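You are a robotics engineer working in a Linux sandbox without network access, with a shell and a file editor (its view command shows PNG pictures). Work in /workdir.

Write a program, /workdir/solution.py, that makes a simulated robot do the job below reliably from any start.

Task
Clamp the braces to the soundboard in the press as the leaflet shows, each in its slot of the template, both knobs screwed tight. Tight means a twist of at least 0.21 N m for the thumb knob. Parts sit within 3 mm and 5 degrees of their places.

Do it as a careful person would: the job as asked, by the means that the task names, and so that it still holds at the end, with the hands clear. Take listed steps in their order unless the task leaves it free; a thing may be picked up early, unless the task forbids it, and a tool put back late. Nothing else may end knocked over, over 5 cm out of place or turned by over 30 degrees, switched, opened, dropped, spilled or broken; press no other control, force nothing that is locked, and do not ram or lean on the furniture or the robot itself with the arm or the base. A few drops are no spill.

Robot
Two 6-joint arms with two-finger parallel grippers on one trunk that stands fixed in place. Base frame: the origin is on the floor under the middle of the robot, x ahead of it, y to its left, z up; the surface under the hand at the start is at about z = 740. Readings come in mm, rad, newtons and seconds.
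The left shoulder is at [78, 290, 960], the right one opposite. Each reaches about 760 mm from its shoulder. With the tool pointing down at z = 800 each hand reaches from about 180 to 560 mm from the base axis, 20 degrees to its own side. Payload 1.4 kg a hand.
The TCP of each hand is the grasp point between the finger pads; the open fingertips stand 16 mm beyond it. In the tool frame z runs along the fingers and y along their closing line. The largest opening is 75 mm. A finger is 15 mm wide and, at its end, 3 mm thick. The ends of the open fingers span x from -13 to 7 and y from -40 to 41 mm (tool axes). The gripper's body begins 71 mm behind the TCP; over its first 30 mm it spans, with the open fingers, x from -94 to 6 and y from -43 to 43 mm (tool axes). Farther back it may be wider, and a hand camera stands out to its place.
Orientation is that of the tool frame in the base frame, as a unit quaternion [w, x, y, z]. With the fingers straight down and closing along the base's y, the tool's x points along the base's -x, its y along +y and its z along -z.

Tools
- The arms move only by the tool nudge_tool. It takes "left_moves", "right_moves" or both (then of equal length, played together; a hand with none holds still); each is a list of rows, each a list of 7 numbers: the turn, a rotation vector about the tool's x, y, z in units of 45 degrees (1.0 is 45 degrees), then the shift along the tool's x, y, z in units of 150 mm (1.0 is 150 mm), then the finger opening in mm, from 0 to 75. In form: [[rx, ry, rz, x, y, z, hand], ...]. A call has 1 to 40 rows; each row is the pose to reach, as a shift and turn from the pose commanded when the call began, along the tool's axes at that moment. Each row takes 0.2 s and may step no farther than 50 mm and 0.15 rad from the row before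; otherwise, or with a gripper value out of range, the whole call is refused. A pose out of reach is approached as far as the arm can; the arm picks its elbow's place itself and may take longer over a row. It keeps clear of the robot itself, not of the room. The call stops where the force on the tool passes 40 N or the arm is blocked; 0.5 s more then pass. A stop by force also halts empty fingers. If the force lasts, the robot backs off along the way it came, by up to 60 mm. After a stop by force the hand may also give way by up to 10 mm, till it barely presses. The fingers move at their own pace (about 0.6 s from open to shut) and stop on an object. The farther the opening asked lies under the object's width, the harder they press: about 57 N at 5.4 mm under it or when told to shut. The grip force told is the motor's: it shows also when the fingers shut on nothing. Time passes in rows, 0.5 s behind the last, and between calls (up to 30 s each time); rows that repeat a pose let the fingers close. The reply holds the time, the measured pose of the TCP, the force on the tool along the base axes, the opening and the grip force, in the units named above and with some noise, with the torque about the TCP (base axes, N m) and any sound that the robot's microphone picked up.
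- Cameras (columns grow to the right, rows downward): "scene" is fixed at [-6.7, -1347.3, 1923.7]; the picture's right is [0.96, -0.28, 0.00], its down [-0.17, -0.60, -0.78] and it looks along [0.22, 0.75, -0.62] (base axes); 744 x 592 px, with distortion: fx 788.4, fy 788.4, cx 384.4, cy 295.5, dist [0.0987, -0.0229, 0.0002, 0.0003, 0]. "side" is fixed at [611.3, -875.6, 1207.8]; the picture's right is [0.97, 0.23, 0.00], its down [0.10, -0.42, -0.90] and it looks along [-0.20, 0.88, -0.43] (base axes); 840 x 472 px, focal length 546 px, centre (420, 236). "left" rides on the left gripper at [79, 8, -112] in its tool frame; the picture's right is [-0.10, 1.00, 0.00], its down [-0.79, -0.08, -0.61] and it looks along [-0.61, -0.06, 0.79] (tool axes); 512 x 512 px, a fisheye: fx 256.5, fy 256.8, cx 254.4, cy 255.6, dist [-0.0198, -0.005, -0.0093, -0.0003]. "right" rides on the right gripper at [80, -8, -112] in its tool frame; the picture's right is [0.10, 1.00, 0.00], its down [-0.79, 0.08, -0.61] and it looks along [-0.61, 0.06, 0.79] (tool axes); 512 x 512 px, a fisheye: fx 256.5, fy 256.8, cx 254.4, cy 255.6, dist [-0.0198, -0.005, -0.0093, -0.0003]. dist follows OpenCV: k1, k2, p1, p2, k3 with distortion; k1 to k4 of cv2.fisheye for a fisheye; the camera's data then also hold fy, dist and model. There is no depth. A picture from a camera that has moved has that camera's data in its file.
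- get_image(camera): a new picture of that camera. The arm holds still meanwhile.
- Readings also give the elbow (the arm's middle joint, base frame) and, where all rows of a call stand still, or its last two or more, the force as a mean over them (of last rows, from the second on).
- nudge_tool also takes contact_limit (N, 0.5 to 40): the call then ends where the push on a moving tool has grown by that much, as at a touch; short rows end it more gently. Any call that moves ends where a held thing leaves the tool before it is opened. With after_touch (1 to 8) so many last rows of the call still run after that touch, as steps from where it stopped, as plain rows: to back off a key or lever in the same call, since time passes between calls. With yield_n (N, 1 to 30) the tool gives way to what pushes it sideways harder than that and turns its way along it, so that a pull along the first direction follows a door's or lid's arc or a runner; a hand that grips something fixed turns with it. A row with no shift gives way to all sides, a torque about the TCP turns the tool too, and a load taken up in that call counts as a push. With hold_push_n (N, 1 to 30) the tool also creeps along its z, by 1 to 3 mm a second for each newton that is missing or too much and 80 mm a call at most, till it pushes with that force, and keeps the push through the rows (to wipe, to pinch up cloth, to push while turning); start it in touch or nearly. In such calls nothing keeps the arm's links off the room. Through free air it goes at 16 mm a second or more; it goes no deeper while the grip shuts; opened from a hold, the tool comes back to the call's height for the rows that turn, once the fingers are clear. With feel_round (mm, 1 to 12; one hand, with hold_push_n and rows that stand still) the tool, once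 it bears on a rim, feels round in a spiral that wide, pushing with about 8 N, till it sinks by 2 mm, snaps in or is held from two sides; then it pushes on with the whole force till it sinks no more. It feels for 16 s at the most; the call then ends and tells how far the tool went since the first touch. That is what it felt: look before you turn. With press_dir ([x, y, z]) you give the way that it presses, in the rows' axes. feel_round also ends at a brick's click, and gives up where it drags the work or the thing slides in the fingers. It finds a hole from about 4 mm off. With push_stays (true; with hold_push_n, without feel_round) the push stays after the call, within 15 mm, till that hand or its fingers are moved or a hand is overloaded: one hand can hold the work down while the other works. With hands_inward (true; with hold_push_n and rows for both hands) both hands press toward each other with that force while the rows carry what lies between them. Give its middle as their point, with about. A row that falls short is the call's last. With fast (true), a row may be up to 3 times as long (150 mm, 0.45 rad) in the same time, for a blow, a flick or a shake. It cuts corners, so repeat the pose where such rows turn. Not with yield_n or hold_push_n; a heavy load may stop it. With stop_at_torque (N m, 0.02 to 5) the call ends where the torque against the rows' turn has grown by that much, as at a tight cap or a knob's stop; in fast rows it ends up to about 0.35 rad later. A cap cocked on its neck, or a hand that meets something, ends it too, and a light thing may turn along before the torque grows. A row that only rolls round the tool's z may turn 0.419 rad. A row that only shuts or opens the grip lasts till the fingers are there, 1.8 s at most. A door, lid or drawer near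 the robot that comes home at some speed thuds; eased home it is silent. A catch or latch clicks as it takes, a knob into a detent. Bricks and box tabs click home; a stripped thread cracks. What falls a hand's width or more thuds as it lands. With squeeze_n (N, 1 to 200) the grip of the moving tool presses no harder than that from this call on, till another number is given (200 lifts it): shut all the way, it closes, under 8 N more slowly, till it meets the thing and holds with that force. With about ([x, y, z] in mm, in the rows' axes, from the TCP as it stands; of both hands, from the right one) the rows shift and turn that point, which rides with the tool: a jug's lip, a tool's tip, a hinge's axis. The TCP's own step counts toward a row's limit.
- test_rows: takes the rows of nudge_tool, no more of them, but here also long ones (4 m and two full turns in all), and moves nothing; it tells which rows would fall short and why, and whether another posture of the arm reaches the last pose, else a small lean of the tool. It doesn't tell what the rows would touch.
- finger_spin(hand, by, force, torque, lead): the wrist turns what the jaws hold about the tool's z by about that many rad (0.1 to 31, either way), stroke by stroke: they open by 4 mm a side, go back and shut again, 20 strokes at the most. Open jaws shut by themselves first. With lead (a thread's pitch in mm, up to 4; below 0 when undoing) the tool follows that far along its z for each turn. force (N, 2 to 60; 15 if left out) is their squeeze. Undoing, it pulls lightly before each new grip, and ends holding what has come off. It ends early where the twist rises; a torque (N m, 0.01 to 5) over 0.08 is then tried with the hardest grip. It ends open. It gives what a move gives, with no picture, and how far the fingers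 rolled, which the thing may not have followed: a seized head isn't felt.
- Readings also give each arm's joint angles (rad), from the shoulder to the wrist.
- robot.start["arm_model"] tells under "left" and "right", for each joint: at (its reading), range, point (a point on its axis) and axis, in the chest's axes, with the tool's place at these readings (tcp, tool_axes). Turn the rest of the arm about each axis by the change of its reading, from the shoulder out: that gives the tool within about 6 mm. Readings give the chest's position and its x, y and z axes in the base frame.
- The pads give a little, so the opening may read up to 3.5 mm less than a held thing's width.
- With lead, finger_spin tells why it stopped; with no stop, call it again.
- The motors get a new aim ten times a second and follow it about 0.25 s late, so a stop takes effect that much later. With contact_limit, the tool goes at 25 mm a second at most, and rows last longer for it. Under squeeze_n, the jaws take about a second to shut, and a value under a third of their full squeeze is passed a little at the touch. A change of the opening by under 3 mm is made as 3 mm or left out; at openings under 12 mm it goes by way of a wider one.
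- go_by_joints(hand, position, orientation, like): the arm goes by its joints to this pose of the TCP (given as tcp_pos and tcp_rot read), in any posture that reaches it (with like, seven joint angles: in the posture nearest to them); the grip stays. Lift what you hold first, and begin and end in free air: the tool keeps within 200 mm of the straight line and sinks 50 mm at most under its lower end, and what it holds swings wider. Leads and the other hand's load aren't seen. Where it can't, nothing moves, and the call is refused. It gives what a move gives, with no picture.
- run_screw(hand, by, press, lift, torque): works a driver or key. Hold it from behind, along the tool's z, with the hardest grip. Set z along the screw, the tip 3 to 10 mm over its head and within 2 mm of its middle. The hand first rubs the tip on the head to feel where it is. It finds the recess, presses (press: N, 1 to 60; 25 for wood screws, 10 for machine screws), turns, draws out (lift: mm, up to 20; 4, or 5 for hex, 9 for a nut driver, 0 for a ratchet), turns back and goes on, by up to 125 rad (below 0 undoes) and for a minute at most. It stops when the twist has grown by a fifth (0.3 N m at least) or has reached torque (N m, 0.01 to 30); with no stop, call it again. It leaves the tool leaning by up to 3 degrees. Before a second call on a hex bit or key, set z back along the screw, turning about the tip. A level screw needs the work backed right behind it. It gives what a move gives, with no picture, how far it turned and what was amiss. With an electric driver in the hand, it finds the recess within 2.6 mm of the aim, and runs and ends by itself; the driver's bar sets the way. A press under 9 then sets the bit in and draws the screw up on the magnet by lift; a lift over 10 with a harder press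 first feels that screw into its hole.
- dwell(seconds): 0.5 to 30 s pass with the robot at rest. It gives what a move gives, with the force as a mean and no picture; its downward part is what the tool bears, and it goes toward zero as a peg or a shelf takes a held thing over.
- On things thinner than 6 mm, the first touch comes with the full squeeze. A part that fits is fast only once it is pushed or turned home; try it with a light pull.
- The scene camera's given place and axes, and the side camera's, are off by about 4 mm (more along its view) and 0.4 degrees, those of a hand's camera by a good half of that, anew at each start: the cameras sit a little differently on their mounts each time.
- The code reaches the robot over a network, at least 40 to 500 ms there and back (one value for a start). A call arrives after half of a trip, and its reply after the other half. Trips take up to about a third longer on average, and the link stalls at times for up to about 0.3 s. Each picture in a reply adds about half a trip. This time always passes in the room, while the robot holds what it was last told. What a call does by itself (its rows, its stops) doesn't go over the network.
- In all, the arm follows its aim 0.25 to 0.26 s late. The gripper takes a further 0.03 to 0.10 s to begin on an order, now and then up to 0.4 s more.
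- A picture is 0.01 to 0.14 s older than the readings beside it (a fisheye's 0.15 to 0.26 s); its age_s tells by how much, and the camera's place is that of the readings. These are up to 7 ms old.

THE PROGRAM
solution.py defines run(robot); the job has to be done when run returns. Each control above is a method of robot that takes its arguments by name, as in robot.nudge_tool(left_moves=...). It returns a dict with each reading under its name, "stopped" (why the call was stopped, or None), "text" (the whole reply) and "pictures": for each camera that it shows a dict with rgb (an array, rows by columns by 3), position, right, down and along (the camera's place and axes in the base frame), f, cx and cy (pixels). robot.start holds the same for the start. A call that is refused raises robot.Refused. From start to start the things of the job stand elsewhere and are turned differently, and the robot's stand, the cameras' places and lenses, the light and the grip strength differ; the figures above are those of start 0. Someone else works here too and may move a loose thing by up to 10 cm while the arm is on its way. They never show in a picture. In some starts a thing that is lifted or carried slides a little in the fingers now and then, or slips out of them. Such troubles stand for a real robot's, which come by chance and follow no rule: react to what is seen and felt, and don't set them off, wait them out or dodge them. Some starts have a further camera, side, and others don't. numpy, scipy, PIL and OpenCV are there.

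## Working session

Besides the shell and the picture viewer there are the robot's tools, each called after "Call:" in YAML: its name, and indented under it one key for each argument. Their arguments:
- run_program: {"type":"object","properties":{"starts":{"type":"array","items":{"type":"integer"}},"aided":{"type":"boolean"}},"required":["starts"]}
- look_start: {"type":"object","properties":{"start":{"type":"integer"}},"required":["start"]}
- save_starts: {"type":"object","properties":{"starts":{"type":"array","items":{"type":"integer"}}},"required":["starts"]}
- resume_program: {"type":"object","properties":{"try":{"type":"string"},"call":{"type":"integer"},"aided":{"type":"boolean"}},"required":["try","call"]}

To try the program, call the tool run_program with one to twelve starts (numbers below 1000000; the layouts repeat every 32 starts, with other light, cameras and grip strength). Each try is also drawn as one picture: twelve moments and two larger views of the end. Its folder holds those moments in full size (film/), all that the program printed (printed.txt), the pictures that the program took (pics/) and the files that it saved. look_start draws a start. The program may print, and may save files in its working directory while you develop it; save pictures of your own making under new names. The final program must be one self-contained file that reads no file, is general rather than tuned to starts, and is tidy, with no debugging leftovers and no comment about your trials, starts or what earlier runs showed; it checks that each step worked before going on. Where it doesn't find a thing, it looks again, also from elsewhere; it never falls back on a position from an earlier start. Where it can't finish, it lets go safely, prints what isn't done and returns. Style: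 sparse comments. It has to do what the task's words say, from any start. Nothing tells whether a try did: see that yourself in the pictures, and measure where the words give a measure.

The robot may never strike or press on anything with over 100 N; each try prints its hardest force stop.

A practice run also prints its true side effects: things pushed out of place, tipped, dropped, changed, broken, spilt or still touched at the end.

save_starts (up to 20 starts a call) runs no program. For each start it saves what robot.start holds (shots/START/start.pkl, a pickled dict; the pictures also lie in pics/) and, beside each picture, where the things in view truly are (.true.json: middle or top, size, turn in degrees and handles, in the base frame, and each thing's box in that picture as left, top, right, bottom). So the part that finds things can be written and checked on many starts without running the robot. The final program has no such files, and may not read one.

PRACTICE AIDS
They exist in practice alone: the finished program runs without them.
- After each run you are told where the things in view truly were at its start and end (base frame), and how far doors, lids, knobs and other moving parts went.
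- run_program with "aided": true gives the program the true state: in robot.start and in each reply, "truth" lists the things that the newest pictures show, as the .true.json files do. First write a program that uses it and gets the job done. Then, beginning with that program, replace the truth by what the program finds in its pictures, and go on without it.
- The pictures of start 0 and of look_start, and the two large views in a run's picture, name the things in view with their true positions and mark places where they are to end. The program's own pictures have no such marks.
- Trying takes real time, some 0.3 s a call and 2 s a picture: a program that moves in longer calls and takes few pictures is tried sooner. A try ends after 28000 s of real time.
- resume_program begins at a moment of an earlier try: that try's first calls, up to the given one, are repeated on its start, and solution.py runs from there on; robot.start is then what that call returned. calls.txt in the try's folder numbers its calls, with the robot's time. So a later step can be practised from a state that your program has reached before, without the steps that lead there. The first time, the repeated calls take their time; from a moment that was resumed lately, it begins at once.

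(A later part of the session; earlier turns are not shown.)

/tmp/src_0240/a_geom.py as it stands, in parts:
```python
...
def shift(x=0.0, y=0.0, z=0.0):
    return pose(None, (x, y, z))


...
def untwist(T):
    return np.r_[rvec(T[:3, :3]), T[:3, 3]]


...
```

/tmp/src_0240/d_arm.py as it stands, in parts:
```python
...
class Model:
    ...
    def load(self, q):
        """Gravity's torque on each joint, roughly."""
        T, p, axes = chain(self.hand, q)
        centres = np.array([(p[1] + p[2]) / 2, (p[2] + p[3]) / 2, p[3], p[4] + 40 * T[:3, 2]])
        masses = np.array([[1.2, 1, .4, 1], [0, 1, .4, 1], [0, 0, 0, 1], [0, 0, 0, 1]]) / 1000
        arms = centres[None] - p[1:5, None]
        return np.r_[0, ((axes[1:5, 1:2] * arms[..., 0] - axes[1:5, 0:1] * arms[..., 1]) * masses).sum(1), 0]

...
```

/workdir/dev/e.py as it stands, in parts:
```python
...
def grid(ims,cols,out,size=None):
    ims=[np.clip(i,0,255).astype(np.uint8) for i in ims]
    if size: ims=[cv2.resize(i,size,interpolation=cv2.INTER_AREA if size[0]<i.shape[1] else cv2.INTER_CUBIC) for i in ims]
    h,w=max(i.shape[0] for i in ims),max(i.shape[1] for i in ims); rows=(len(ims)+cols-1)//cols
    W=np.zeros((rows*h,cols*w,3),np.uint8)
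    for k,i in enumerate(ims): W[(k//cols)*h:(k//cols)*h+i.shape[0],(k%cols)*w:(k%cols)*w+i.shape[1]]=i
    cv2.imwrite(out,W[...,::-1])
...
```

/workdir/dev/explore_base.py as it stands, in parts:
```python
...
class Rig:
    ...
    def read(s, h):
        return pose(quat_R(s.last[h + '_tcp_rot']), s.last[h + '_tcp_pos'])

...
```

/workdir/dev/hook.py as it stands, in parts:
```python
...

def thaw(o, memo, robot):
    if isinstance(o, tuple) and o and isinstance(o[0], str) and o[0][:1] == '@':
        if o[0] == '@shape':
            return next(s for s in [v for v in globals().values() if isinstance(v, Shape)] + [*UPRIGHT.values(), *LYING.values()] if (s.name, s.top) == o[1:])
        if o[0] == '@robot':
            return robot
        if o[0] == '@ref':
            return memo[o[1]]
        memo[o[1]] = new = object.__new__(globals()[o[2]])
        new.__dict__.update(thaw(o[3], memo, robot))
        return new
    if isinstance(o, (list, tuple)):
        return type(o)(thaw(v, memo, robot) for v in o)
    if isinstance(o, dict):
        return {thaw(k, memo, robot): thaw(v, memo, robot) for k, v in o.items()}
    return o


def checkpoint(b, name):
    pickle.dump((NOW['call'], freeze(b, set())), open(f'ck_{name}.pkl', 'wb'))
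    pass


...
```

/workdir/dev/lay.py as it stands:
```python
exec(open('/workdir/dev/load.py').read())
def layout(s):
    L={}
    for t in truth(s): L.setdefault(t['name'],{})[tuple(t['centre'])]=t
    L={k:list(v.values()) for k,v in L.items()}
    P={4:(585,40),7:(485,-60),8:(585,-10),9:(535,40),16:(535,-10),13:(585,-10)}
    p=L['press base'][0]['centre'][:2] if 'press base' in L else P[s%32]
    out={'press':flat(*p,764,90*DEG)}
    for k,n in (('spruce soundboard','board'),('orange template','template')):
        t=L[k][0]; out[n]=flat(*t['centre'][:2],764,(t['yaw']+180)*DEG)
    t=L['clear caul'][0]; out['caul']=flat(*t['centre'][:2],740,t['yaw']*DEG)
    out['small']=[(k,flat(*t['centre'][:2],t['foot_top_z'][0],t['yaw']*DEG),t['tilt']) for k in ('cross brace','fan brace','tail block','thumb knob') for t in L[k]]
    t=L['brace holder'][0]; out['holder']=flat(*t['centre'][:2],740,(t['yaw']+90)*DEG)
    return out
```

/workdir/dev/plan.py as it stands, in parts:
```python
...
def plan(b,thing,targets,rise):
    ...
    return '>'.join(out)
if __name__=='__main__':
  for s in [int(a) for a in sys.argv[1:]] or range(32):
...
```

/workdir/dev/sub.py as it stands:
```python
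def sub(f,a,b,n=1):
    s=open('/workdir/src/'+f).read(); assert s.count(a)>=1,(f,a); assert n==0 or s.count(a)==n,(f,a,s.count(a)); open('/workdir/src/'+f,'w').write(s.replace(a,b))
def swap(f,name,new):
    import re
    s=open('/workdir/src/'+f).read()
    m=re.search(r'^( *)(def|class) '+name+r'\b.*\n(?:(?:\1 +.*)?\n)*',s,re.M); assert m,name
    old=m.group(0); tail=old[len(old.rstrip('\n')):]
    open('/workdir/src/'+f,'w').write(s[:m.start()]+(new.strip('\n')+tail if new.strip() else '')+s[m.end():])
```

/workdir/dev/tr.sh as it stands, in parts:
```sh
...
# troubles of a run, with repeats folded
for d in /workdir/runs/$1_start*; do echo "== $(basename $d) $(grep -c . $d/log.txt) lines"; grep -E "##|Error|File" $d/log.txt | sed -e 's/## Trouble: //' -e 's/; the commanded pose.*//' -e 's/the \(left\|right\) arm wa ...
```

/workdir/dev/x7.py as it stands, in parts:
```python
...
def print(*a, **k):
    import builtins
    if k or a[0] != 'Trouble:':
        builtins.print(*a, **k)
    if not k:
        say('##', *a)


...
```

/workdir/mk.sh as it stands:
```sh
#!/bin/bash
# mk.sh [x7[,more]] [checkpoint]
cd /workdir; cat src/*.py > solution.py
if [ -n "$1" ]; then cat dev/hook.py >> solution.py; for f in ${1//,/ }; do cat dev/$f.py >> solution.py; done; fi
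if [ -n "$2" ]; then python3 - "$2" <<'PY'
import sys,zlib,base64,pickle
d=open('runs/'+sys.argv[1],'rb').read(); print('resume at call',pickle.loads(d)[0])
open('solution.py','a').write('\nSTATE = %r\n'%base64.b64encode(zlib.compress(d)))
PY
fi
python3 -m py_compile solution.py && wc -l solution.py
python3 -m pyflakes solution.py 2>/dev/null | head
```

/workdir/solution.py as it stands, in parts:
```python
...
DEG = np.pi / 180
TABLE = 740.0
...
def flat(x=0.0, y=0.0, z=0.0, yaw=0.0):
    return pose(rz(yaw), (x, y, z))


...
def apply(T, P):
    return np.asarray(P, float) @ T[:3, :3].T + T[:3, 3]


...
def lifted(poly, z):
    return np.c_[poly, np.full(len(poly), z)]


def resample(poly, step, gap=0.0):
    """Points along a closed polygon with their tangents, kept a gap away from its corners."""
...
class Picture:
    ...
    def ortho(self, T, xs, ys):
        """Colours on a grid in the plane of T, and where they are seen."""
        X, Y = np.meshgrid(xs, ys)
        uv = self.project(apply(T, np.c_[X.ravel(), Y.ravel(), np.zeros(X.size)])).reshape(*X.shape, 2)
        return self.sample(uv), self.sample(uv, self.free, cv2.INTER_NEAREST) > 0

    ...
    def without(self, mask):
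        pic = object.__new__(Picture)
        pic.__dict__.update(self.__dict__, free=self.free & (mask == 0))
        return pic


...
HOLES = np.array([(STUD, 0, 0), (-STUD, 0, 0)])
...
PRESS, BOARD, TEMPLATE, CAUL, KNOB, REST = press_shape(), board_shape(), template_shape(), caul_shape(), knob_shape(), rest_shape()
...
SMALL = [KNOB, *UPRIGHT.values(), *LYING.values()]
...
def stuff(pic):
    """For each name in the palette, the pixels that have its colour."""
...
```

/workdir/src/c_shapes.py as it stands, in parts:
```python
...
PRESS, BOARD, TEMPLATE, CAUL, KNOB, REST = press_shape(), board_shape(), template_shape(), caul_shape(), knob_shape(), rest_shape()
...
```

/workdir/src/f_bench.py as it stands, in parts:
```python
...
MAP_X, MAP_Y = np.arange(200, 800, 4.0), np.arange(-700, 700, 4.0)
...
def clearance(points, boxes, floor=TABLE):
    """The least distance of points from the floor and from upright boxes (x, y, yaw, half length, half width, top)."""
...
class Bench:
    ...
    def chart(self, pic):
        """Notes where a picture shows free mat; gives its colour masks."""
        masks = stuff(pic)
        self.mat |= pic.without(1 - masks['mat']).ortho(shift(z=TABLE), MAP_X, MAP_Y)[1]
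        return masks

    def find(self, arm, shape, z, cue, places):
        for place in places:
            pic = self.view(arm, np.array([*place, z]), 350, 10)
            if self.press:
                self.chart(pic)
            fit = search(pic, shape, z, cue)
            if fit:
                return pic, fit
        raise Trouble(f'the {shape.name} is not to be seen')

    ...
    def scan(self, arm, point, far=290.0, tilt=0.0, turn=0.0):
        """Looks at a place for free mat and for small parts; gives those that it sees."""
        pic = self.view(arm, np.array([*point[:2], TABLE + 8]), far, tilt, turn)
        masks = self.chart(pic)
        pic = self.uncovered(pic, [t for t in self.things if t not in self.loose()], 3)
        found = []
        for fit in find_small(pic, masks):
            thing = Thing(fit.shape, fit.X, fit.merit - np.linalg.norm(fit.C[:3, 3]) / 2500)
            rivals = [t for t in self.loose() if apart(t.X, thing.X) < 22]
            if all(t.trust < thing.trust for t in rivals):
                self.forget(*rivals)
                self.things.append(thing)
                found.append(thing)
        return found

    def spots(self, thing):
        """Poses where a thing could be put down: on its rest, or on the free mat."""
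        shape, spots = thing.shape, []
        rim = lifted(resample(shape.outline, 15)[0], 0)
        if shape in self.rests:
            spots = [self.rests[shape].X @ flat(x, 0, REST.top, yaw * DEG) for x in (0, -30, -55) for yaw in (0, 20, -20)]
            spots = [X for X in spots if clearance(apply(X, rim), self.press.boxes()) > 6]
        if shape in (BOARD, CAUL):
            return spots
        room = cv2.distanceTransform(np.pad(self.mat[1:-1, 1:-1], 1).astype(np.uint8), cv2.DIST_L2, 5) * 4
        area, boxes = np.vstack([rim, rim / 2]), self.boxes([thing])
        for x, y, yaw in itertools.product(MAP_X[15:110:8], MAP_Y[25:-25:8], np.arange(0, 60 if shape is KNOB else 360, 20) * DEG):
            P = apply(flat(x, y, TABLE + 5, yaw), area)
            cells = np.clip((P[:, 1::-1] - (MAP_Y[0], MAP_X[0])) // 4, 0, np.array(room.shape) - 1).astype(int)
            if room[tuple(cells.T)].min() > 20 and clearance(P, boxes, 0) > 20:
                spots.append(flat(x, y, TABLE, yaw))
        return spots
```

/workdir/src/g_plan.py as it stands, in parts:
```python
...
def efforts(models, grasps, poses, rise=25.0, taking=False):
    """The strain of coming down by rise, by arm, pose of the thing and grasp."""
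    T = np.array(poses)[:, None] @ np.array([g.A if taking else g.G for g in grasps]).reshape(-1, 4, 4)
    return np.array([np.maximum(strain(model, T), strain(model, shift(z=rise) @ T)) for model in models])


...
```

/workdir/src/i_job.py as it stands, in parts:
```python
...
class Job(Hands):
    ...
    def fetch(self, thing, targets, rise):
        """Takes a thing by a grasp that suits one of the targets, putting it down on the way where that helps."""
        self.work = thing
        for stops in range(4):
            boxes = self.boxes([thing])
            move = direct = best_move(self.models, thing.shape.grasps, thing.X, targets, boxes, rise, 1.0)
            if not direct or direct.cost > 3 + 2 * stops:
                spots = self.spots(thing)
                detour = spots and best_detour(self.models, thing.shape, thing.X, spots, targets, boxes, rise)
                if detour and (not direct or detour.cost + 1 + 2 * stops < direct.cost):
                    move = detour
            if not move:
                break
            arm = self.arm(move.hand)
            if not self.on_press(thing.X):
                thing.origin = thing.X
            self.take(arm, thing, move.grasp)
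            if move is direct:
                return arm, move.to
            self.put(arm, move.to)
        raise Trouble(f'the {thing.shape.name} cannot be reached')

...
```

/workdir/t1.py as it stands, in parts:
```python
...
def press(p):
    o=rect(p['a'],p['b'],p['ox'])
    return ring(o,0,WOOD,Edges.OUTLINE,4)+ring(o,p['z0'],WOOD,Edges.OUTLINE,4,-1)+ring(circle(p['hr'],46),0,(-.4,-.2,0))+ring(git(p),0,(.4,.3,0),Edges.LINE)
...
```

Call:
run_program:
  starts: [43,75,72]
  aided: true

```text
start 43: the program ran to its end; ended at 1228 s after 703 calls; force stops 0; side effects: none; picture: runs/034_start43/film.png
truly, at the start (base frame, mm): spruce soundboard middle [581.0, 317.0, 765.0], turned 179.0 degrees; orange template middle [558.0, -205.0, 767.0], turned 178.0 degrees; cross brace middle [402.0, -205.0, 748.0], turned -82.0 degrees; cross brace middle [574.0, -437.0, 748.0], turned 99.0 degrees; tail block middle [533.0, -274.0, 748.0], turned -18.0 degrees; fan brace middle [758.0, -458.0, 748.0], turned 149.0 degrees; fan brace middle [438.0, -439.0, 748.0], turned 13.0 degrees; fan brace middle [753.0, -274.0, 748.0], turned -50.0 degrees; clear caul middle [443.0, 46.0, 757.0], turned -92.0 degrees; thumb knob middle [389.0, 315.0, 748.0], turned -47.0 degrees; thumb knob middle [416.0, 467.0, 748.0], turned -170.0 degrees; soundboard rest middle [566.0, 318.0, 752.0], turned -91.0 degrees; press base middle [635.0, 40.0, 774.0], turned -90.0 degrees; brace holder middle [563.0, -350.0, 743.0], turned -89.0 degrees
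truly, at the end (base frame, mm): spruce soundboard middle [635.0, 40.0, 765.0], turned -90.0 degrees; orange template middle [506.0, -203.0, 766.0], turned 157.0 degrees; cross brace middle [402.0, -205.0, 748.0], turned -82.0 degrees; cross brace middle [574.0, -437.0, 748.0], turned 99.0 degrees; tail block middle [533.0, -274.0, 748.0], turned -18.0 degrees; fan brace middle [758.0, -458.0, 748.0], turned 149.0 degrees; fan brace middle [438.0, -439.0, 748.0], turned 13.0 degrees; fan brace middle [753.0, -274.0, 748.0], turned -50.0 degrees; clear caul middle [443.0, 46.0, 757.0], turned -92.0 degrees; thumb knob middle [389.0, 315.0, 748.0], turned -47.0 degrees; thumb knob middle [416.0, 467.0, 748.0], turned -170.0 degrees; brace holder middle [563.0, -350.0, 743.0], turned -89.0 degrees; soundboard rest middle [566.0, 318.0, 752.0], turned -91.0 degrees; template rest middle [544.0, -204.0, 752.0], turned -92.0 degrees
left: ['the template'] real 889

start 75: the program ran to its end; ended at 1231 s after 772 calls; force stops 0; side effects: none; picture: runs/034_start75/film.png
truly, at the start (base frame, mm): spruce soundboard middle [581.0, 317.0, 765.0], turned 179.0 degrees; orange template middle [558.0, -205.0, 767.0], turned 178.0 degrees; cross brace middle [402.0, -205.0, 748.0], turned -82.0 degrees; cross brace middle [574.0, -437.0, 748.0], turned 99.0 degrees; tail block middle [533.0, -274.0, 748.0], turned -18.0 degrees; fan brace middle [758.0, -458.0, 748.0], turned 149.0 degrees; fan brace middle [438.0, -439.0, 748.0], turned 13.0 degrees; fan brace middle [753.0, -274.0, 748.0], turned -50.0 degrees; clear caul middle [443.0, 46.0, 757.0], turned -92.0 degrees; thumb knob middle [389.0, 315.0, 748.0], turned -47.0 degrees;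 thumb knob middle [416.0, 467.0, 748.0], turned -170.0 degrees; soundboard rest middle [566.0, 318.0, 752.0], turned -91.0 degrees; press base middle [635.0, 40.0, 774.0], turned -90.0 degrees; brace holder middle [563.0, -350.0, 743.0], turned -89.0 degrees
truly, at the end (base frame, mm): spruce soundboard middle [635.0, 39.0, 765.0], turned -90.0 degrees; orange template middle [505.0, -202.0, 766.0], turned 158.0 degrees; cross brace middle [402.0, -205.0, 748.0], turned -82.0 degrees; cross brace middle [574.0, -437.0, 748.0], turned 99.0 degrees; tail block middle [533.0, -274.0, 748.0], turned -18.0 degrees; fan brace middle [758.0, -458.0, 748.0], turned 149.0 degrees; fan brace middle [438.0, -439.0, 748.0], turned 13.0 degrees; fan brace middle [753.0, -274.0, 748.0], turned -50.0 degrees; clear caul middle [443.0, 46.0, 757.0], turned -92.0 degrees; thumb knob middle [389.0, 315.0, 748.0], turned -47.0 degrees; thumb knob middle [416.0, 467.0, 748.0], turned -170.0 degrees; brace holder middle [563.0, -350.0, 743.0], turned -89.0 degrees; soundboard rest middle [566.0, 318.0, 752.0], turned -91.0 degrees; template rest middle [543.0, -204.0, 752.0], turned -92.0 degrees
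left: ['the template'] real 924

start 72: the program ran to its end; ended at 433 s after 198 calls; force stops 0; side effects: none; picture: runs/034_start72/film.png
truly, at the start (base frame, mm): spruce soundboard middle [503.0, 285.0, 765.0], turned -179.0 degrees; orange template middle [503.0, -283.0, 767.0], turned 179.0 degrees; cross brace middle [335.0, -238.0, 748.0], turned 92.0 degrees; cross brace middle [438.0, -491.0, 748.0], turned -173.0 degrees; tail block middle [654.0, -333.0, 748.0], turned 14.0 degrees; fan brace middle [719.0, -224.0, 748.0], turned -127.0 degrees; fan brace middle [387.0, -458.0, 748.0], turned -177.0 degrees; fan brace middle [738.0, -417.0, 748.0], turned -175.0 degrees; clear caul middle [387.0, -3.0, 757.0], turned -91.0 degrees; thumb knob middle [725.0, 181.0, 748.0], turned -42.0 degrees; thumb knob middle [420.0, 440.0, 748.0], turned 54.0 degrees; soundboard rest middle [488.0, 285.0, 752.0], turned -89.0 degrees; brace holder middle [504.0, -402.0, 743.0], turned -90.0 degrees; template rest middle [488.0, -282.0, 752.0], turned -91.0 degrees
truly, at the end (base frame, mm): spruce soundboard middle [585.0, -10.0, 765.0], turned -90.0 degrees; orange template middle [586.0, -10.0, 770.0], turned -90.0 degrees; cross brace middle [335.0, -238.0, 748.0], turned 92.0 degrees; cross brace middle [438.0, -491.0, 748.0], turned -173.0 degrees; tail block middle [654.0, -333.0, 748.0], turned 14.0 degrees; fan brace middle [719.0, -224.0, 748.0], turned -127.0 degrees; fan brace middle [387.0, -458.0, 748.0], turned -177.0 degrees; fan brace middle [738.0, -417.0, 748.0], turned -175.0 degrees; clear caul middle [586.0, -10.0, 799.0], turned -90.0 degrees; thumb knob middle [725.0, 181.0, 748.0], turned -42.0 degrees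; thumb knob middle [420.0, 440.0, 748.0], turned 54.0 degrees; brace holder middle [504.0, -402.0, 743.0], turned -90.0 degrees; soundboard rest middle [488.0, 285.0, 752.0], turned -88.0 degrees; template rest middle [488.0, -282.0, 752.0], turned -91.0 degrees
left: [] real 406
```

```bash
cd /workdir && grep -v "keys\|mend\|rub" runs/034_start43/log.txt | cut -c1-170 | head -32; grep -v "mend" runs/034_start72/log.txt | cut -c1-170 | tail -32
```

```text
[52s c29 p11] done finding the press real 40
[67s c36 p14] done finding the plates real 51
[82s c44 p16] took @615,275 lean 0 soundboard left tilt 30 [ 36.11 -36.92  -2.27] span 30.6 width 31.3 calls 8
[93s c50 p16] put [  0.     0.     0.32 528.68 317.11 764.  ]
[110s c60 p18] took @600,373 lean 0 soundboard left tilt 45 [89.35 25.03 -1.55] span 54.3 width 54.8 calls 10
[149s c82 p25] ## Trouble: the left arm was stopped: stopped in row 6 (left hand): the held thing left the tool; the commanded pose is now the measured one
[158s c87 p26] again soundboard [  0.01   0.01   1.56 634.69  33.44 764.19] [([635, 40, 765], -90, 0)]
[160s c89 p27] proud soundboard 0.7 [0.88, 0.89, 0.29, 0.28, 0.22] [([635, 40, 765], -90, 0)]
[160s c89 p27] done the soundboard real 132
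[181s c98 p29] took @525,-243 lean 0 template right tilt 15 [-25.   -32.     1.23] span 55.8 width 55.1 calls 8
[194s c105 p29] put [   0.      0.     -0.39  499.65 -207.99  764.  ]
[212s c116 p31] took @524,-264 lean 0 template right tilt 20 [ 46.   -41.5    4.39] span 37 width 37.0 calls 11
[225s c123 p31] put [   0.      0.     -0.39  499.65 -207.99  764.  ]
[240s c132 p33] took @522,-263 lean 0 template right tilt 20 [ 46.   -41.5    4.39] span 37 width 36.7 calls 9
[255s c141 p33] put [   0.      0.     -0.39  499.65 -207.99  764.  ]
[273s c152 p35] took @524,-263 lean 0 template right tilt 20 [ 46.   -41.5    4.39] span 37 width 36.7 calls 11
[284s c158 p35] put [   0.      0.     -0.39  499.65 -207.99  764.  ]
[284s c158 p35] ## Trouble: the template cannot be reached
[292s c163 p36] again template [  -0.      0.     -0.39  496.73 -209.2   762.4 ] [([501, -203, 766], 158, 0)]
[313s c175 p38] took @529,-262 lean 0 template right tilt 20 [ 46.   -41.5    4.39] span 37 width 36.7 calls 12
[328s c183 p38] put [   0.      0.     -0.39  499.65 -207.99  764.  ]
[341s c190 p39] ## Trouble: the right arm was stopped: stopped in row 10 (right hand): the held thing left the tool; the commanded pose is now the measured one
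[349s c195 p40] again template [  -0.     -0.     -0.5   505.24 -201.08  763.3 ] [([509, -194, 766], 152, 0)]
[368s c205 p42] took @474,-217 lean 0 template right tilt 10 [-25.   -32.     0.84] span 55.8 width 55.1 calls 10
[380s c212 p42] put [   0.      0.     -0.39  499.65 -207.99  764.  ]
[394s c220 p44] took @529,-265 lean 0 template right tilt 20 [ 46.   -41.5    4.39] span 37 width 36.7 calls 8
[406s c227 p44] put [   0.      0.     -0.39  499.65 -207.99  764.  ]
[425s c238 p46] took @524,-263 lean 0 template right tilt 20 [ 46.   -41.5    4.39] span 37 width 36.7 calls 11
[437s c245 p46] put [   0.      0.     -0.39  499.65 -207.99  764.  ]
[450s c252 p48] took @527,-264 lean 0 template right tilt 20 [ 46.   -41.5    4.39] span 37 width 36.7 calls 7
[460s c258 p48] put [   0.      0.     -0.39  499.65 -207.99  764.  ]
[460s c258 p48] ## Trouble: the template cannot be reached
[199s c89 p26]    keys [-0.17  0.66 16.91 -0.08  0.82 10.36] shares [0.98, 0.98, 0.98, 0.99, 0.9]
[211s c95 p27] proud soundboard 0.8 [0.88, 0.92, 0.33, 0.39, 0.24] [([585, -10, 765], -90, 0)]
[211s c95 p27] done the soundboard real 190
[235s c106 p29] took @455,-252 lean 0 template right tilt 40 [-25.    32.     2.75] span 55.8 width 54.1 calls 10
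[250s c113 p31]    keys [ 0.22 -0.65  1.84  0.22 -0.9   2.26] shares [0.94, 0.94, 0.31, 0.31, 1.0]
[253s c115 p32]    keys [ 0.1   0.39 -2.35  0.1   0.26 -1.71] shares [0.96, 0.96, 0.96, 0.4, 0.96]
[262s c117 p32]    rub True [ 0.1  0.3 -2. ]: [ 2.  0. -2.] [-2.1  0.3 -8.1]
[262s c118 p33]    keys [ -2.23   1.09  -8.    -2.22  -0.21 -10.01] shares [0.94, 0.94, 0.94, 0.37, 1.0]
[266s c120 p34]    keys [ 0.23  0.12 23.2   0.23  0.33 23.07] shares [0.94, 0.94, 0.94, 0.34, 0.88]
[274s c122 p35]    keys [-0.1   0.73 12.92 -0.1   0.69 12.9 ] shares [0.92, 0.92, 0.92, 0.42, 0.93]
[286s c128 p36] proud template 0.6 [0.9, 0.99, 0.21, 0.26, 0.27] [([586, -10, 770], -90, 0)]
[286s c128 p36] done the template real 266
[286s c128 p36] done cross brace 1 real 266
[286s c128 p36] done cross brace 2 real 266
[286s c128 p36] done fan brace 1 real 266
[286s c128 p36] done fan brace 2 real 266
[286s c128 p36] done fan brace 3 real 266
[286s c128 p36] done tail block 1 real 266
[304s c137 p38] took @367,-34 lean 0 caul right tilt 50 [20.    0.   19.12] span 22 width 21.8 calls 9
[337s c155 p41]    keys [-0.08  1.07  2.99 -0.08  1.34  3.93] shares [0.71, 0.68, 0.45, 0.2, 0.29, 0.2, 0.15, 0.19, 0.14, 0.17, 0.1, 0.12, 0.31, 0.44, 0.07, 0.1, 0.94]
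[341s c157 p42]    keys [0.33 0.04 0.05 0.33 0.33 0.67] shares [0.68, 0.68, 0.71, 0.31, 0.28, 0.55, 0.17, 0.2, 0.14, 0.22, 0.17, 0.17, 0.35, 0.33, 0.14, 0.12, 0.93]
[351s c159 p42]    rub False [0.3 0.2 0.4]: [1.9 1.9 1.8] [-4.9  0.5  1.4]
[351s c160 p43]    keys [-5.09  1.44  1.2  -5.09  1.88  1.32] shares [0.75, 0.74, 0.73, 0.32, 0.3, 0.72, 0.22, 0.29, 0.16, 0.2, 0.18, 0.17, 0.34, 0.34, 0.12, 0.12, 0.95]
[387s c181 p47]    keys [-0.56  0.97  6.17 -0.55 -0.07  4.18] shares [0.74, 0.75, 0.41, 0.23, 0.34, 0.16, 0.17, 0.21, 0.14, 0.2, 0.09, 0.15, 0.35, 0.36, 0.09, 0.11, 0.96]
[391s c183 p48]    keys [-0.23  0.12  0.48 -0.23 -0.91  0.51] shares [0.73, 0.74, 0.73, 0.33, 0.26, 0.71, 0.16, 0.25, 0.16, 0.13, 0.17, 0.16, 0.32, 0.42, 0.14, 0.11, 0.94
[396s c184 p48]    rub True [-0.2 -0.4  0.5]: [ 3.4 -1.  -6.6]
[396s c185 p49]    keys [ 1.9  -0.12 -6.99  1.91 -1.15 -7.72] shares [0.76, 0.8, 0.79, 0.35, 0.25, 0.72, 0.17, 0.29, 0.22, 0.17, 0.16, 0.16, 0.24, 0.34, 0.09, 0.1, 0.91]
[400s c187 p50]    keys [-0.38  0.5  25.83 -0.38 -0.1  25.71] shares [0.75, 0.77, 0.78, 0.34, 0.32, 0.71, 0.18, 0.32, 0.22, 0.23, 0.17, 0.19, 0.28, 0.24, 0.14, 0.14, 0.88
[410s c189 p51]    keys [ 0.26  0.5  19.34  0.26 -0.15 19.46] shares [0.74, 0.74, 0.44, 0.38, 0.3, 0.74, 0.21, 0.34, 0.25, 0.24, 0.21, 0.18, 0.34, 0.36, 0.13, 0.11, 0.83]
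[421s c194 p52] proud caul 1.7 [0.85, 0.71, 0.72, 0.75, 0.72] [([586, -10, 799], -90, 0)]
[421s c194 p52] done the caul real 399
[432s c198 p52] ## left: [] real 406
```

```bash
cd /workdir && cat > dev/ck.py <<'E'
exec(open('/workdir/dev/plan.py').read().split("if __name__")[0])
_h=open('/workdir/dev/hook.py').read()
class Counted: pass
exec(_h[_h.index('def thaw'):_h.index('def checkpoint')])
def ck(path):
    return thaw(pickle.load(open('/workdir/runs/'+path,'rb'))[1],{},None)
E
cat > /tmp/s3.py <<'E'
exec(open('/workdir/dev/ck.py').read())
ims=[]
for r in ('034_start43','034_start75'):
    b=ck(r+'/ck_3.pkl'); t=b.plates[TEMPLATE]
    ims.append(np.dstack([b.mat.T[::-1,::-1]*255]*3))
    sp=b.spots(t); print(len(sp),[untwist(X)[2:5].round(1) for X in sp[-3:]])
    T=[b.press.X@shift(z=2)]; E=efforts(b.models,TEMPLATE.grasps,T,51)
    print([('LR'[m],TEMPLATE.grasps[k].tilt,round(TEMPLATE.grasps[k].span),round(float(E[m,0,k]),1)) for m in range(2) for k in range(E.shape[2]) if np.isfinite(E[m,0,k])])
grid([cv2.resize(i.astype(np.uint8),None,fx=3,fy=3,interpolation=0) for i in ims],1,'/tmp/v.png')
E
python3 /tmp/s3.py
```

```text
38 [array([  3.1, 612. , 584. ]), array([ -2.8, 612. , 584. ]), array([ -0.3, 612. , 584. ])]
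[('L', 35, 68, 2.9), ('L', 40, 68, 0.8), ('L', 45, 68, 0.4), ('L', 50, 68, 0.2), ('L', 40, 8, 1.6), ('L', 45, 8, 0.6), ('L', 50, 8, 0.3)]
34 [array([  3.1, 612. , 584. ]), array([ -2.8, 612. , 584. ]), array([ -0.3, 612. , 584. ])]
[('L', 35, 68, 3.2), ('L', 40, 68, 0.8), ('L', 45, 68, 0.4), ('L', 50, 68, 0.2), ('L', 40, 8, 1.8), ('L', 45, 8, 0.6), ('L', 50, 8, 0.3)]
```

View /tmp/v.png

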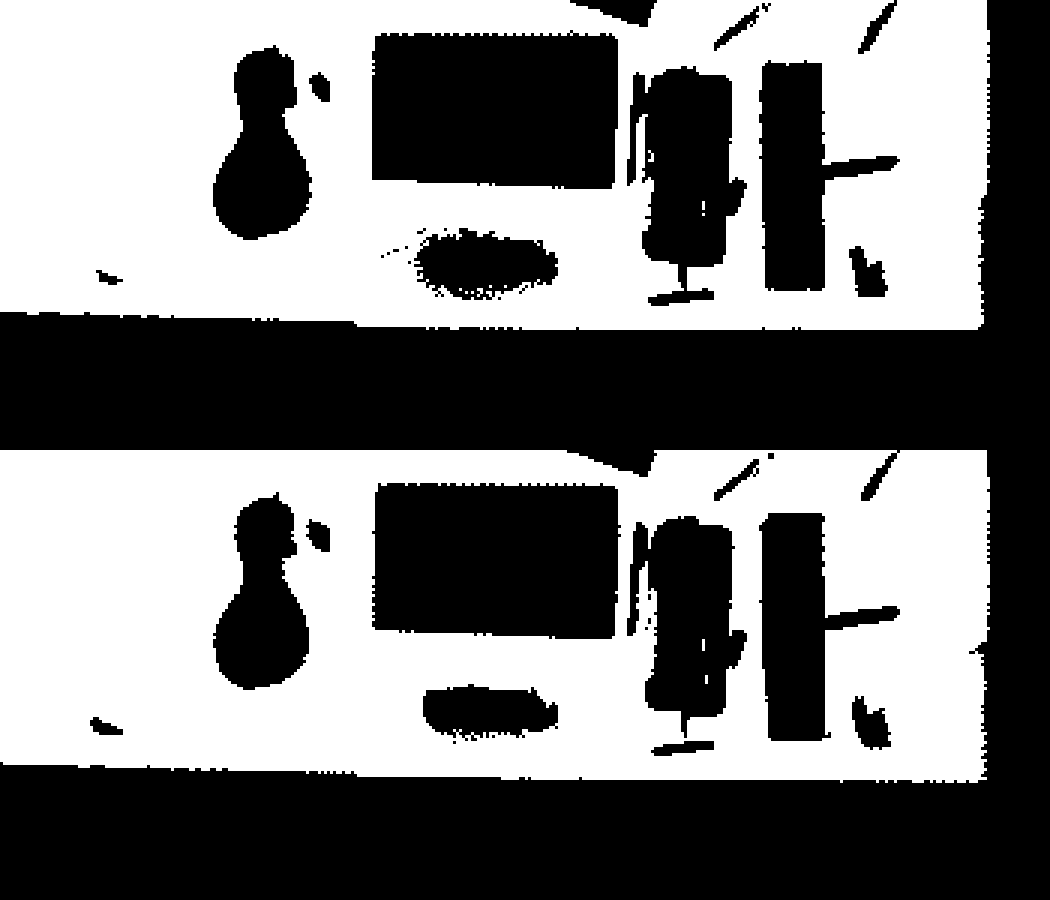

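```bash
cd /workdir && cat > /tmp/e.py <<'E'
exec(open('dev/sub.py').read())
swap('f_bench.py','chart','')
sub('f_bench.py','''            if self.press:
                self.chart(pic)
''','')
sub('f_bench.py','''        masks = self.chart(pic)
''','''        masks = stuff(pic)
        self.mat |= pic.without(1 - masks['mat']).ortho(shift(z=TABLE), MAP_X, MAP_Y)[1]
''')
swap('f_bench.py','spots','''
    def spots(self, thing):
        """Poses where a thing could be put down: a plate on its rest or crosswise on the press, a small part on the free mat."""
        shape, spots = thing.shape, []
        rim = lifted(resample(shape.outline, 15)[0], 0)
        if shape in self.rests:
            spots = [self.rests[shape].X @ flat(x, 0, REST.top, yaw * DEG) for x in (0, -30, -55) for yaw in (0, 20, -20)]
            spots = [X for X in spots if clearance(apply(X, rim), self.press.boxes()) > 6]
        if shape is TEMPLATE:
            spots += [self.press.X @ flat(0, 25, BOARD.top, yaw * DEG) for yaw in (-50, -70, -90)]
        if shape in SMALL:
            room, boxes = cv2.distanceTransform(self.mat.astype(np.uint8), cv2.DIST_L2, 5) * 4, self.boxes([thing])
            for x, y, yaw in itertools.product(MAP_X[15:110:8], MAP_Y[25:-25:8], np.arange(0, 60 if shape is KNOB else 360, 20) * DEG):
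                P = apply(flat(x, y, TABLE + 5, yaw), rim)
                if room[tuple(((P[:, 1::-1] - (MAP_Y[0], MAP_X[0])) // 4).astype(int).T)].min() > 21 and clearance(P, boxes, 0) > 21:
                    spots.append(flat(x, y, TABLE, yaw))
        return spots
''')
sub('i_job.py','''                spots = self.spots(thing)
                detour''','''                spots = [X for X in self.spots(thing) if np.abs(apply(X, HOLES) - apply(thing.X, HOLES)).max() > 15]
                detour''')
E
python3 /tmp/e.py; cat > /tmp/s3.py <<'E'
exec(open('/workdir/dev/ck.py').read())
for r in ('034_start43','034_start75'):
    b=ck(r+'/ck_3.pkl'); t=b.plates[TEMPLATE]
    print(plan(b,t,[b.press.X@shift(z=2)],51))
E
python3 /tmp/s3.py; python3 dev/plan.py 1 4 18 29; ./mk.sh x7 034_start75/ck_3.pkl;  echo "LAST = 11; SKIP = range(4, 10)" >> solution.py
```

```text
3.5R(-25,32)t40>2.5L(49,0)t50
3.5R(-25,32)t40>2.5L(49,0)t50
1 585 1.8L(36,37)t15>1.6L(92,17)t35 | 2.7R(-25,32)t45 | 9.4R(0,-0)t40W
4 585 1.8L(36,37)t30>1.3L(85,33)t30 | 3.2R(-25,32)t50 | 7.8L(-20,0)t50
18 585 2.4L(36,-37)t35>1.6L(85,33)t40 | 3.2R(-25,32)t50 | 7.8L(-20,0)t50
29 535 0.6L(36,-37)t5>0.4L(85,33)t15 | 2.2R(-25,32)t45 | 1.5L(0,0)t-10
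resume at call 94
2086 solution.py
```

Call:
resume_program:
  try: "034_start75"
  call: 94
  aided: true

```text
start 75: the program ran to its end; ended at 869 s after 373 calls; force stops 0; side effects: none; picture: runs/035_start75/film.png
truly, at the start (base frame, mm): spruce soundboard middle [581.0, 317.0, 765.0], turned 179.0 degrees; orange template middle [558.0, -205.0, 767.0], turned 178.0 degrees; cross brace middle [402.0, -205.0, 748.0], turned -82.0 degrees; cross brace middle [574.0, -437.0, 748.0], turned 99.0 degrees; tail block middle [533.0, -274.0, 748.0], turned -18.0 degrees; fan brace middle [758.0, -458.0, 748.0], turned 149.0 degrees; fan brace middle [438.0, -439.0, 748.0], turned 13.0 degrees; fan brace middle [753.0, -274.0, 748.0], turned -50.0 degrees; clear caul middle [443.0, 46.0, 757.0], turned -92.0 degrees; thumb knob middle [389.0, 315.0, 748.0], turned -47.0 degrees; thumb knob middle [416.0, 467.0, 748.0], turned -170.0 degrees; soundboard rest middle [566.0, 318.0, 752.0], turned -91.0 degrees; press base middle [635.0, 40.0, 774.0], turned -90.0 degrees; brace holder middle [563.0, -350.0, 743.0], turned -89.0 degrees
truly, at the end (base frame, mm): spruce soundboard middle [605.0, 56.0, 765.0], turned -77.0 degrees; orange template middle [605.0, 57.0, 770.0], turned -77.0 degrees; cross brace middle [402.0, -205.0, 748.0], turned -82.0 degrees; cross brace middle [574.0, -437.0, 748.0], turned 99.0 degrees; tail block middle [533.0, -274.0, 748.0], turned -18.0 degrees; fan brace middle [758.0, -458.0, 748.0], turned 149.0 degrees; fan brace middle [438.0, -439.0, 748.0], turned 13.0 degrees; fan brace middle [753.0, -274.0, 748.0], turned -50.0 degrees; clear caul middle [526.0, 73.0, 796.0], turned -109.0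 degrees; thumb knob middle [389.0, 315.0, 748.0], turned -47.0 degrees; thumb knob middle [416.0, 467.0, 748.0], turned -170.0 degrees; brace holder middle [563.0, -350.0, 743.0], turned -89.0 degrees; soundboard rest middle [566.0, 318.0, 752.0], turned -91.0 degrees; template rest middle [543.0, -204.0, 752.0], turned -92.0 degrees
left: ['the caul'] real 539
```

```bash
cd /workdir && grep -v "mend" runs/035_start75/log.txt | sed 's/shares \[\([0-9.]*, [0-9.]*\).*, \([0-9.]*\)\]/s \1 .. \2/' | cut -c1-150 | grep -v "done cross\|done fan" | head -70
```

```text
[191s c106 p1] took @524,-180 lean 0 template right tilt 40 [-25.    32.     2.75] span 55.8 width 54.2 calls 11
[205s c114 p1] put [  0.     0.     0.69 609.72  32.09 766.  ]
[229s c125 p3] took @643,72 lean 0 template left tilt 50 [49.    0.    5.92] span 67.6 width 67.0 calls 10
[245s c138 p6]    keys [-0.59 -1.32  3.38 -0.59 -0.87  3.76] s 0.93, 0.93 .. 0.77
[248s c140 p7]    keys [ 0.58  1.38 -7.29  0.58  1.25 -8.35] s 0.93, 0.93 .. 0.67
[251s c142 p8]    keys [-0.25 -0.11 23.4  -0.25 -0.17 23.16] s 0.92, 0.92 .. 0.75
[259s c144 p9]    keys [-0.47 -0.21 23.24 -0.47 -0.22 23.09] s 0.92, 0.92 .. 0.76
[267s c146 p10]    keys [-0.23 -0.14 23.3  -0.23 -0.21 23.13] s 0.92, 0.92 .. 0.75
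[275s c148 p11]    keys [-0.41  0.04 20.06 -0.41  0.02 20.51] s 0.92, 0.93 .. 0.78
[285s c154 p12] proud template 1.0 [0.88, 0.96, 0.32, 0.27, 0.18] [([636, 39, 770], -90, 0)]
[285s c154 p12] done the template real 86
[285s c154 p12] done tail block 1 real 86
[289s c156 p13] ## Trouble: the caul is not where it was
[297s c161 p14] again caul [  0.    -0.    -1.59 467.83  97.88 740.42] [([471, 103, 757], -90, 0)]
[311s c169 p16] took @466,108 lean 0 caul left tilt 50 [ 0.   -0.72 25.99] span 24.5 width 22.2 calls 8
[326s c179 p18] ## Trouble: the caul is not seen in the fingers
[345s c190 p18] put [  0.    -0.    -1.59 467.83  97.88 740.42]
[349s c192 p19] again caul [ -0.01  -0.     1.54 470.55  91.95 740.49] [([472, 98, 757], -91, 0)]
[366s c202 p21] took @467,104 lean 0 caul left tilt 50 [ 0.    0.72 25.99] span 24.5 width 22.4 calls 10
[384s c216 p24] ## Trouble: the caul is not seen in the fingers
[404s c227 p24] put [ -0.01  -0.     1.54 470.55  91.95 740.49]
[408s c229 p25] again caul [ -0.02  -0.     1.53 470.11  89.36 740.13] [([471, 95, 757], -91, 0)]
[423s c238 p27] took @467,98 lean 0 caul left tilt 50 [ 0.    0.72 25.99] span 24.5 width 22.5 calls 9
[461s c264 p31]    keys [ 0.49 -3.87  1.91  0.51 -1.4   4.45] s 0.43, 0.37 .. 0.96
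[464s c266 p32]    keys [-1.84 -3.31 -1.3  -1.49 -2.35 12.29] s 0.4, 0.44 .. 0.97
[474s c268 p32]    rub False [-1.7 -2.8  5.5]: [-0.3  2.7 13. ] [-2.   6.8  6.3]
[474s c269 p33]    keys [-1.03  6.21  3.23 -1.02  7.98  4.97] s 0.37, 0.49 .. 0.95
[481s c277 p37]    keys [-0.57 -0.03  8.99 -0.49 -0.62 15.1 ] s 0.41, 0.41 .. 0.92
[485s c279 p38]    keys [-3.28  2.83  1.53 -3.26  4.88  3.01] s 0.46, 0.45 .. 0.96
[495s c281 p38]    rub False [-3.3  3.9  2.3]: [-1.9  2.   3.1] [-5.1  2.1  6.4]
[495s c282 p39]    keys [-3.39  4.57  3.51 -3.36  3.26  7.28] s 0.39, 0.39 .. 0.91
[533s c308 p43]    keys [ 0.41 -3.17 10.83  0.43 -1.46  7.39] s 0.45, 0.46 .. 0.89
[536s c310 p44]    keys [-5.7  -4.79  3.16 -5.62 -0.64  8.2 ] s 0.39, 0.41 .. 0.88
[546s c312 p44]    rub False [-5.7 -2.7  5.7]: [-1.1 -1.9  6.5] [-4.1 -1.2  8.5]
[546s c313 p45]    keys [-3.45 -5.39 10.09 -3.37 -3.51  3.73] s 0.37, 0.52 .. 0.97
[557s c323 p49]    keys [2.49 0.86 4.55 2.49 1.31 2.54] s 0.48, 0.46 .. 0.97
[559s c325 p50]    keys [ 1.96 -2.5   3.25  1.97 -0.29  1.85] s 0.46, 0.48 .. 0.97
[565s c326 p50]    rub True [ 2.  -1.4  2.5]: [ 4.5 11.7 -4.7]
[565s c327 p51]    keys [ 3.86  0.66 -8.75  4.21 11.13 -0.09] s 0.72, 0.55 .. 0.98
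[590s c331 p51]    rub True [ 4.   5.9 -4.4]: [ 6.6  9.3 -5.5] [ 7.7 16.5 -6.2] [ 6.9 12.  -8.4] [  6.7  18.  -14.1]
[590s c332 p52]    keys [  3.09   0.13 -10.43   4.96  30.75 -16.79] s 0.62, 0.65 .. 0.95
[595s c334 p53]    keys [ 2.86  1.08 22.09  3.66 21.33 19.53] s 0.65, 0.64 .. 0.75
[607s c337 p54]    keys [ 1.97  0.69 22.32  2.9  21.3  29.96] s 0.64, 0.64 .. 0.92
[618s c340 p55]    keys [ 1.81  0.75 21.69  2.64 21.38 24.41] s 0.59, 0.59 .. 0.87
[629s c343 p56]    keys [ 2.06  0.77 21.52  2.87 21.19 23.55] s 0.61, 0.61 .. 0.87
[640s c346 p57]    keys [ 1.85  0.99 21.19  2.63 21.11 23.74] s 0.61, 0.61 .. 0.85
[651s c349 p58] ## Trouble: the caul is not seen in the fingers
[658s c352 p58] ## Trouble: the left arm was stopped: stopped in row 7 (left hand): the held thing left the tool; the commanded pose is now the measur
[666s c357 p59] again caul [ -0.08  -0.18   1.02 514.35  64.93 767.47] [([510, 71, 783], -119, 11)]
[690s c370 p61] ## Trouble: the caul is not seen in the fingers
[709s c381 p61] put [ -0.08  -0.18   1.02 514.35  64.93 767.47]
[714s c383 p62] again caul [ -0.06  -0.21   1.04 514.5   65.38 769.96] [([510, 71, 785], -119, 12)]
[733s c394 p64] took @495,87 lean 0 caul left tilt 45 [ 0.    0.67 25.83] span 24.5 width 23.9 calls 11
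[736s c396 p65] ## Trouble: the caul is not seen in the fingers
[758s c407 p65] put [ -0.06  -0.21   1.04 514.5   65.38 769.96]
[761s c409 p66] again caul [  0.05  -0.17   1.14 526.6   63.19 772.75] [([520, 67, 795], -112, 16)]
[766s c411 p67] ## Trouble: the caul is not where it was
[776s c416 p68] again caul [ -0.01  -0.3    1.15 522.55  62.02 779.78] [([520, 67, 795], -112, 16)]
[795s c427 p70] took @513,63 lean 0 caul left tilt 50 [ 0.    0.72 25.99] span 24.5 width 22.5 calls 11
[797s c429 p71] ## Trouble: the press is not where it was
[818s c440 p71] put [ -0.01  -0.3    1.15 522.55  62.02 779.78]
[822s c442 p72] again caul [  0.01  -0.3    1.14 522.17  65.92 781.5 ] [([519, 70, 796], -113, 16)]
[839s c452 p74] took @520,84 lean 0 caul left tilt 45 [20.    0.67 25.83] span 24.5 width 22.5 calls 10
[842s c454 p75] ## Trouble: the caul is not seen in the fingers
[862s c465 p75] put [  0.01  -0.3    1.14 522.17  65.92 781.5 ]
[869s c467 p75] ## left: ['the caul'] real 539
```

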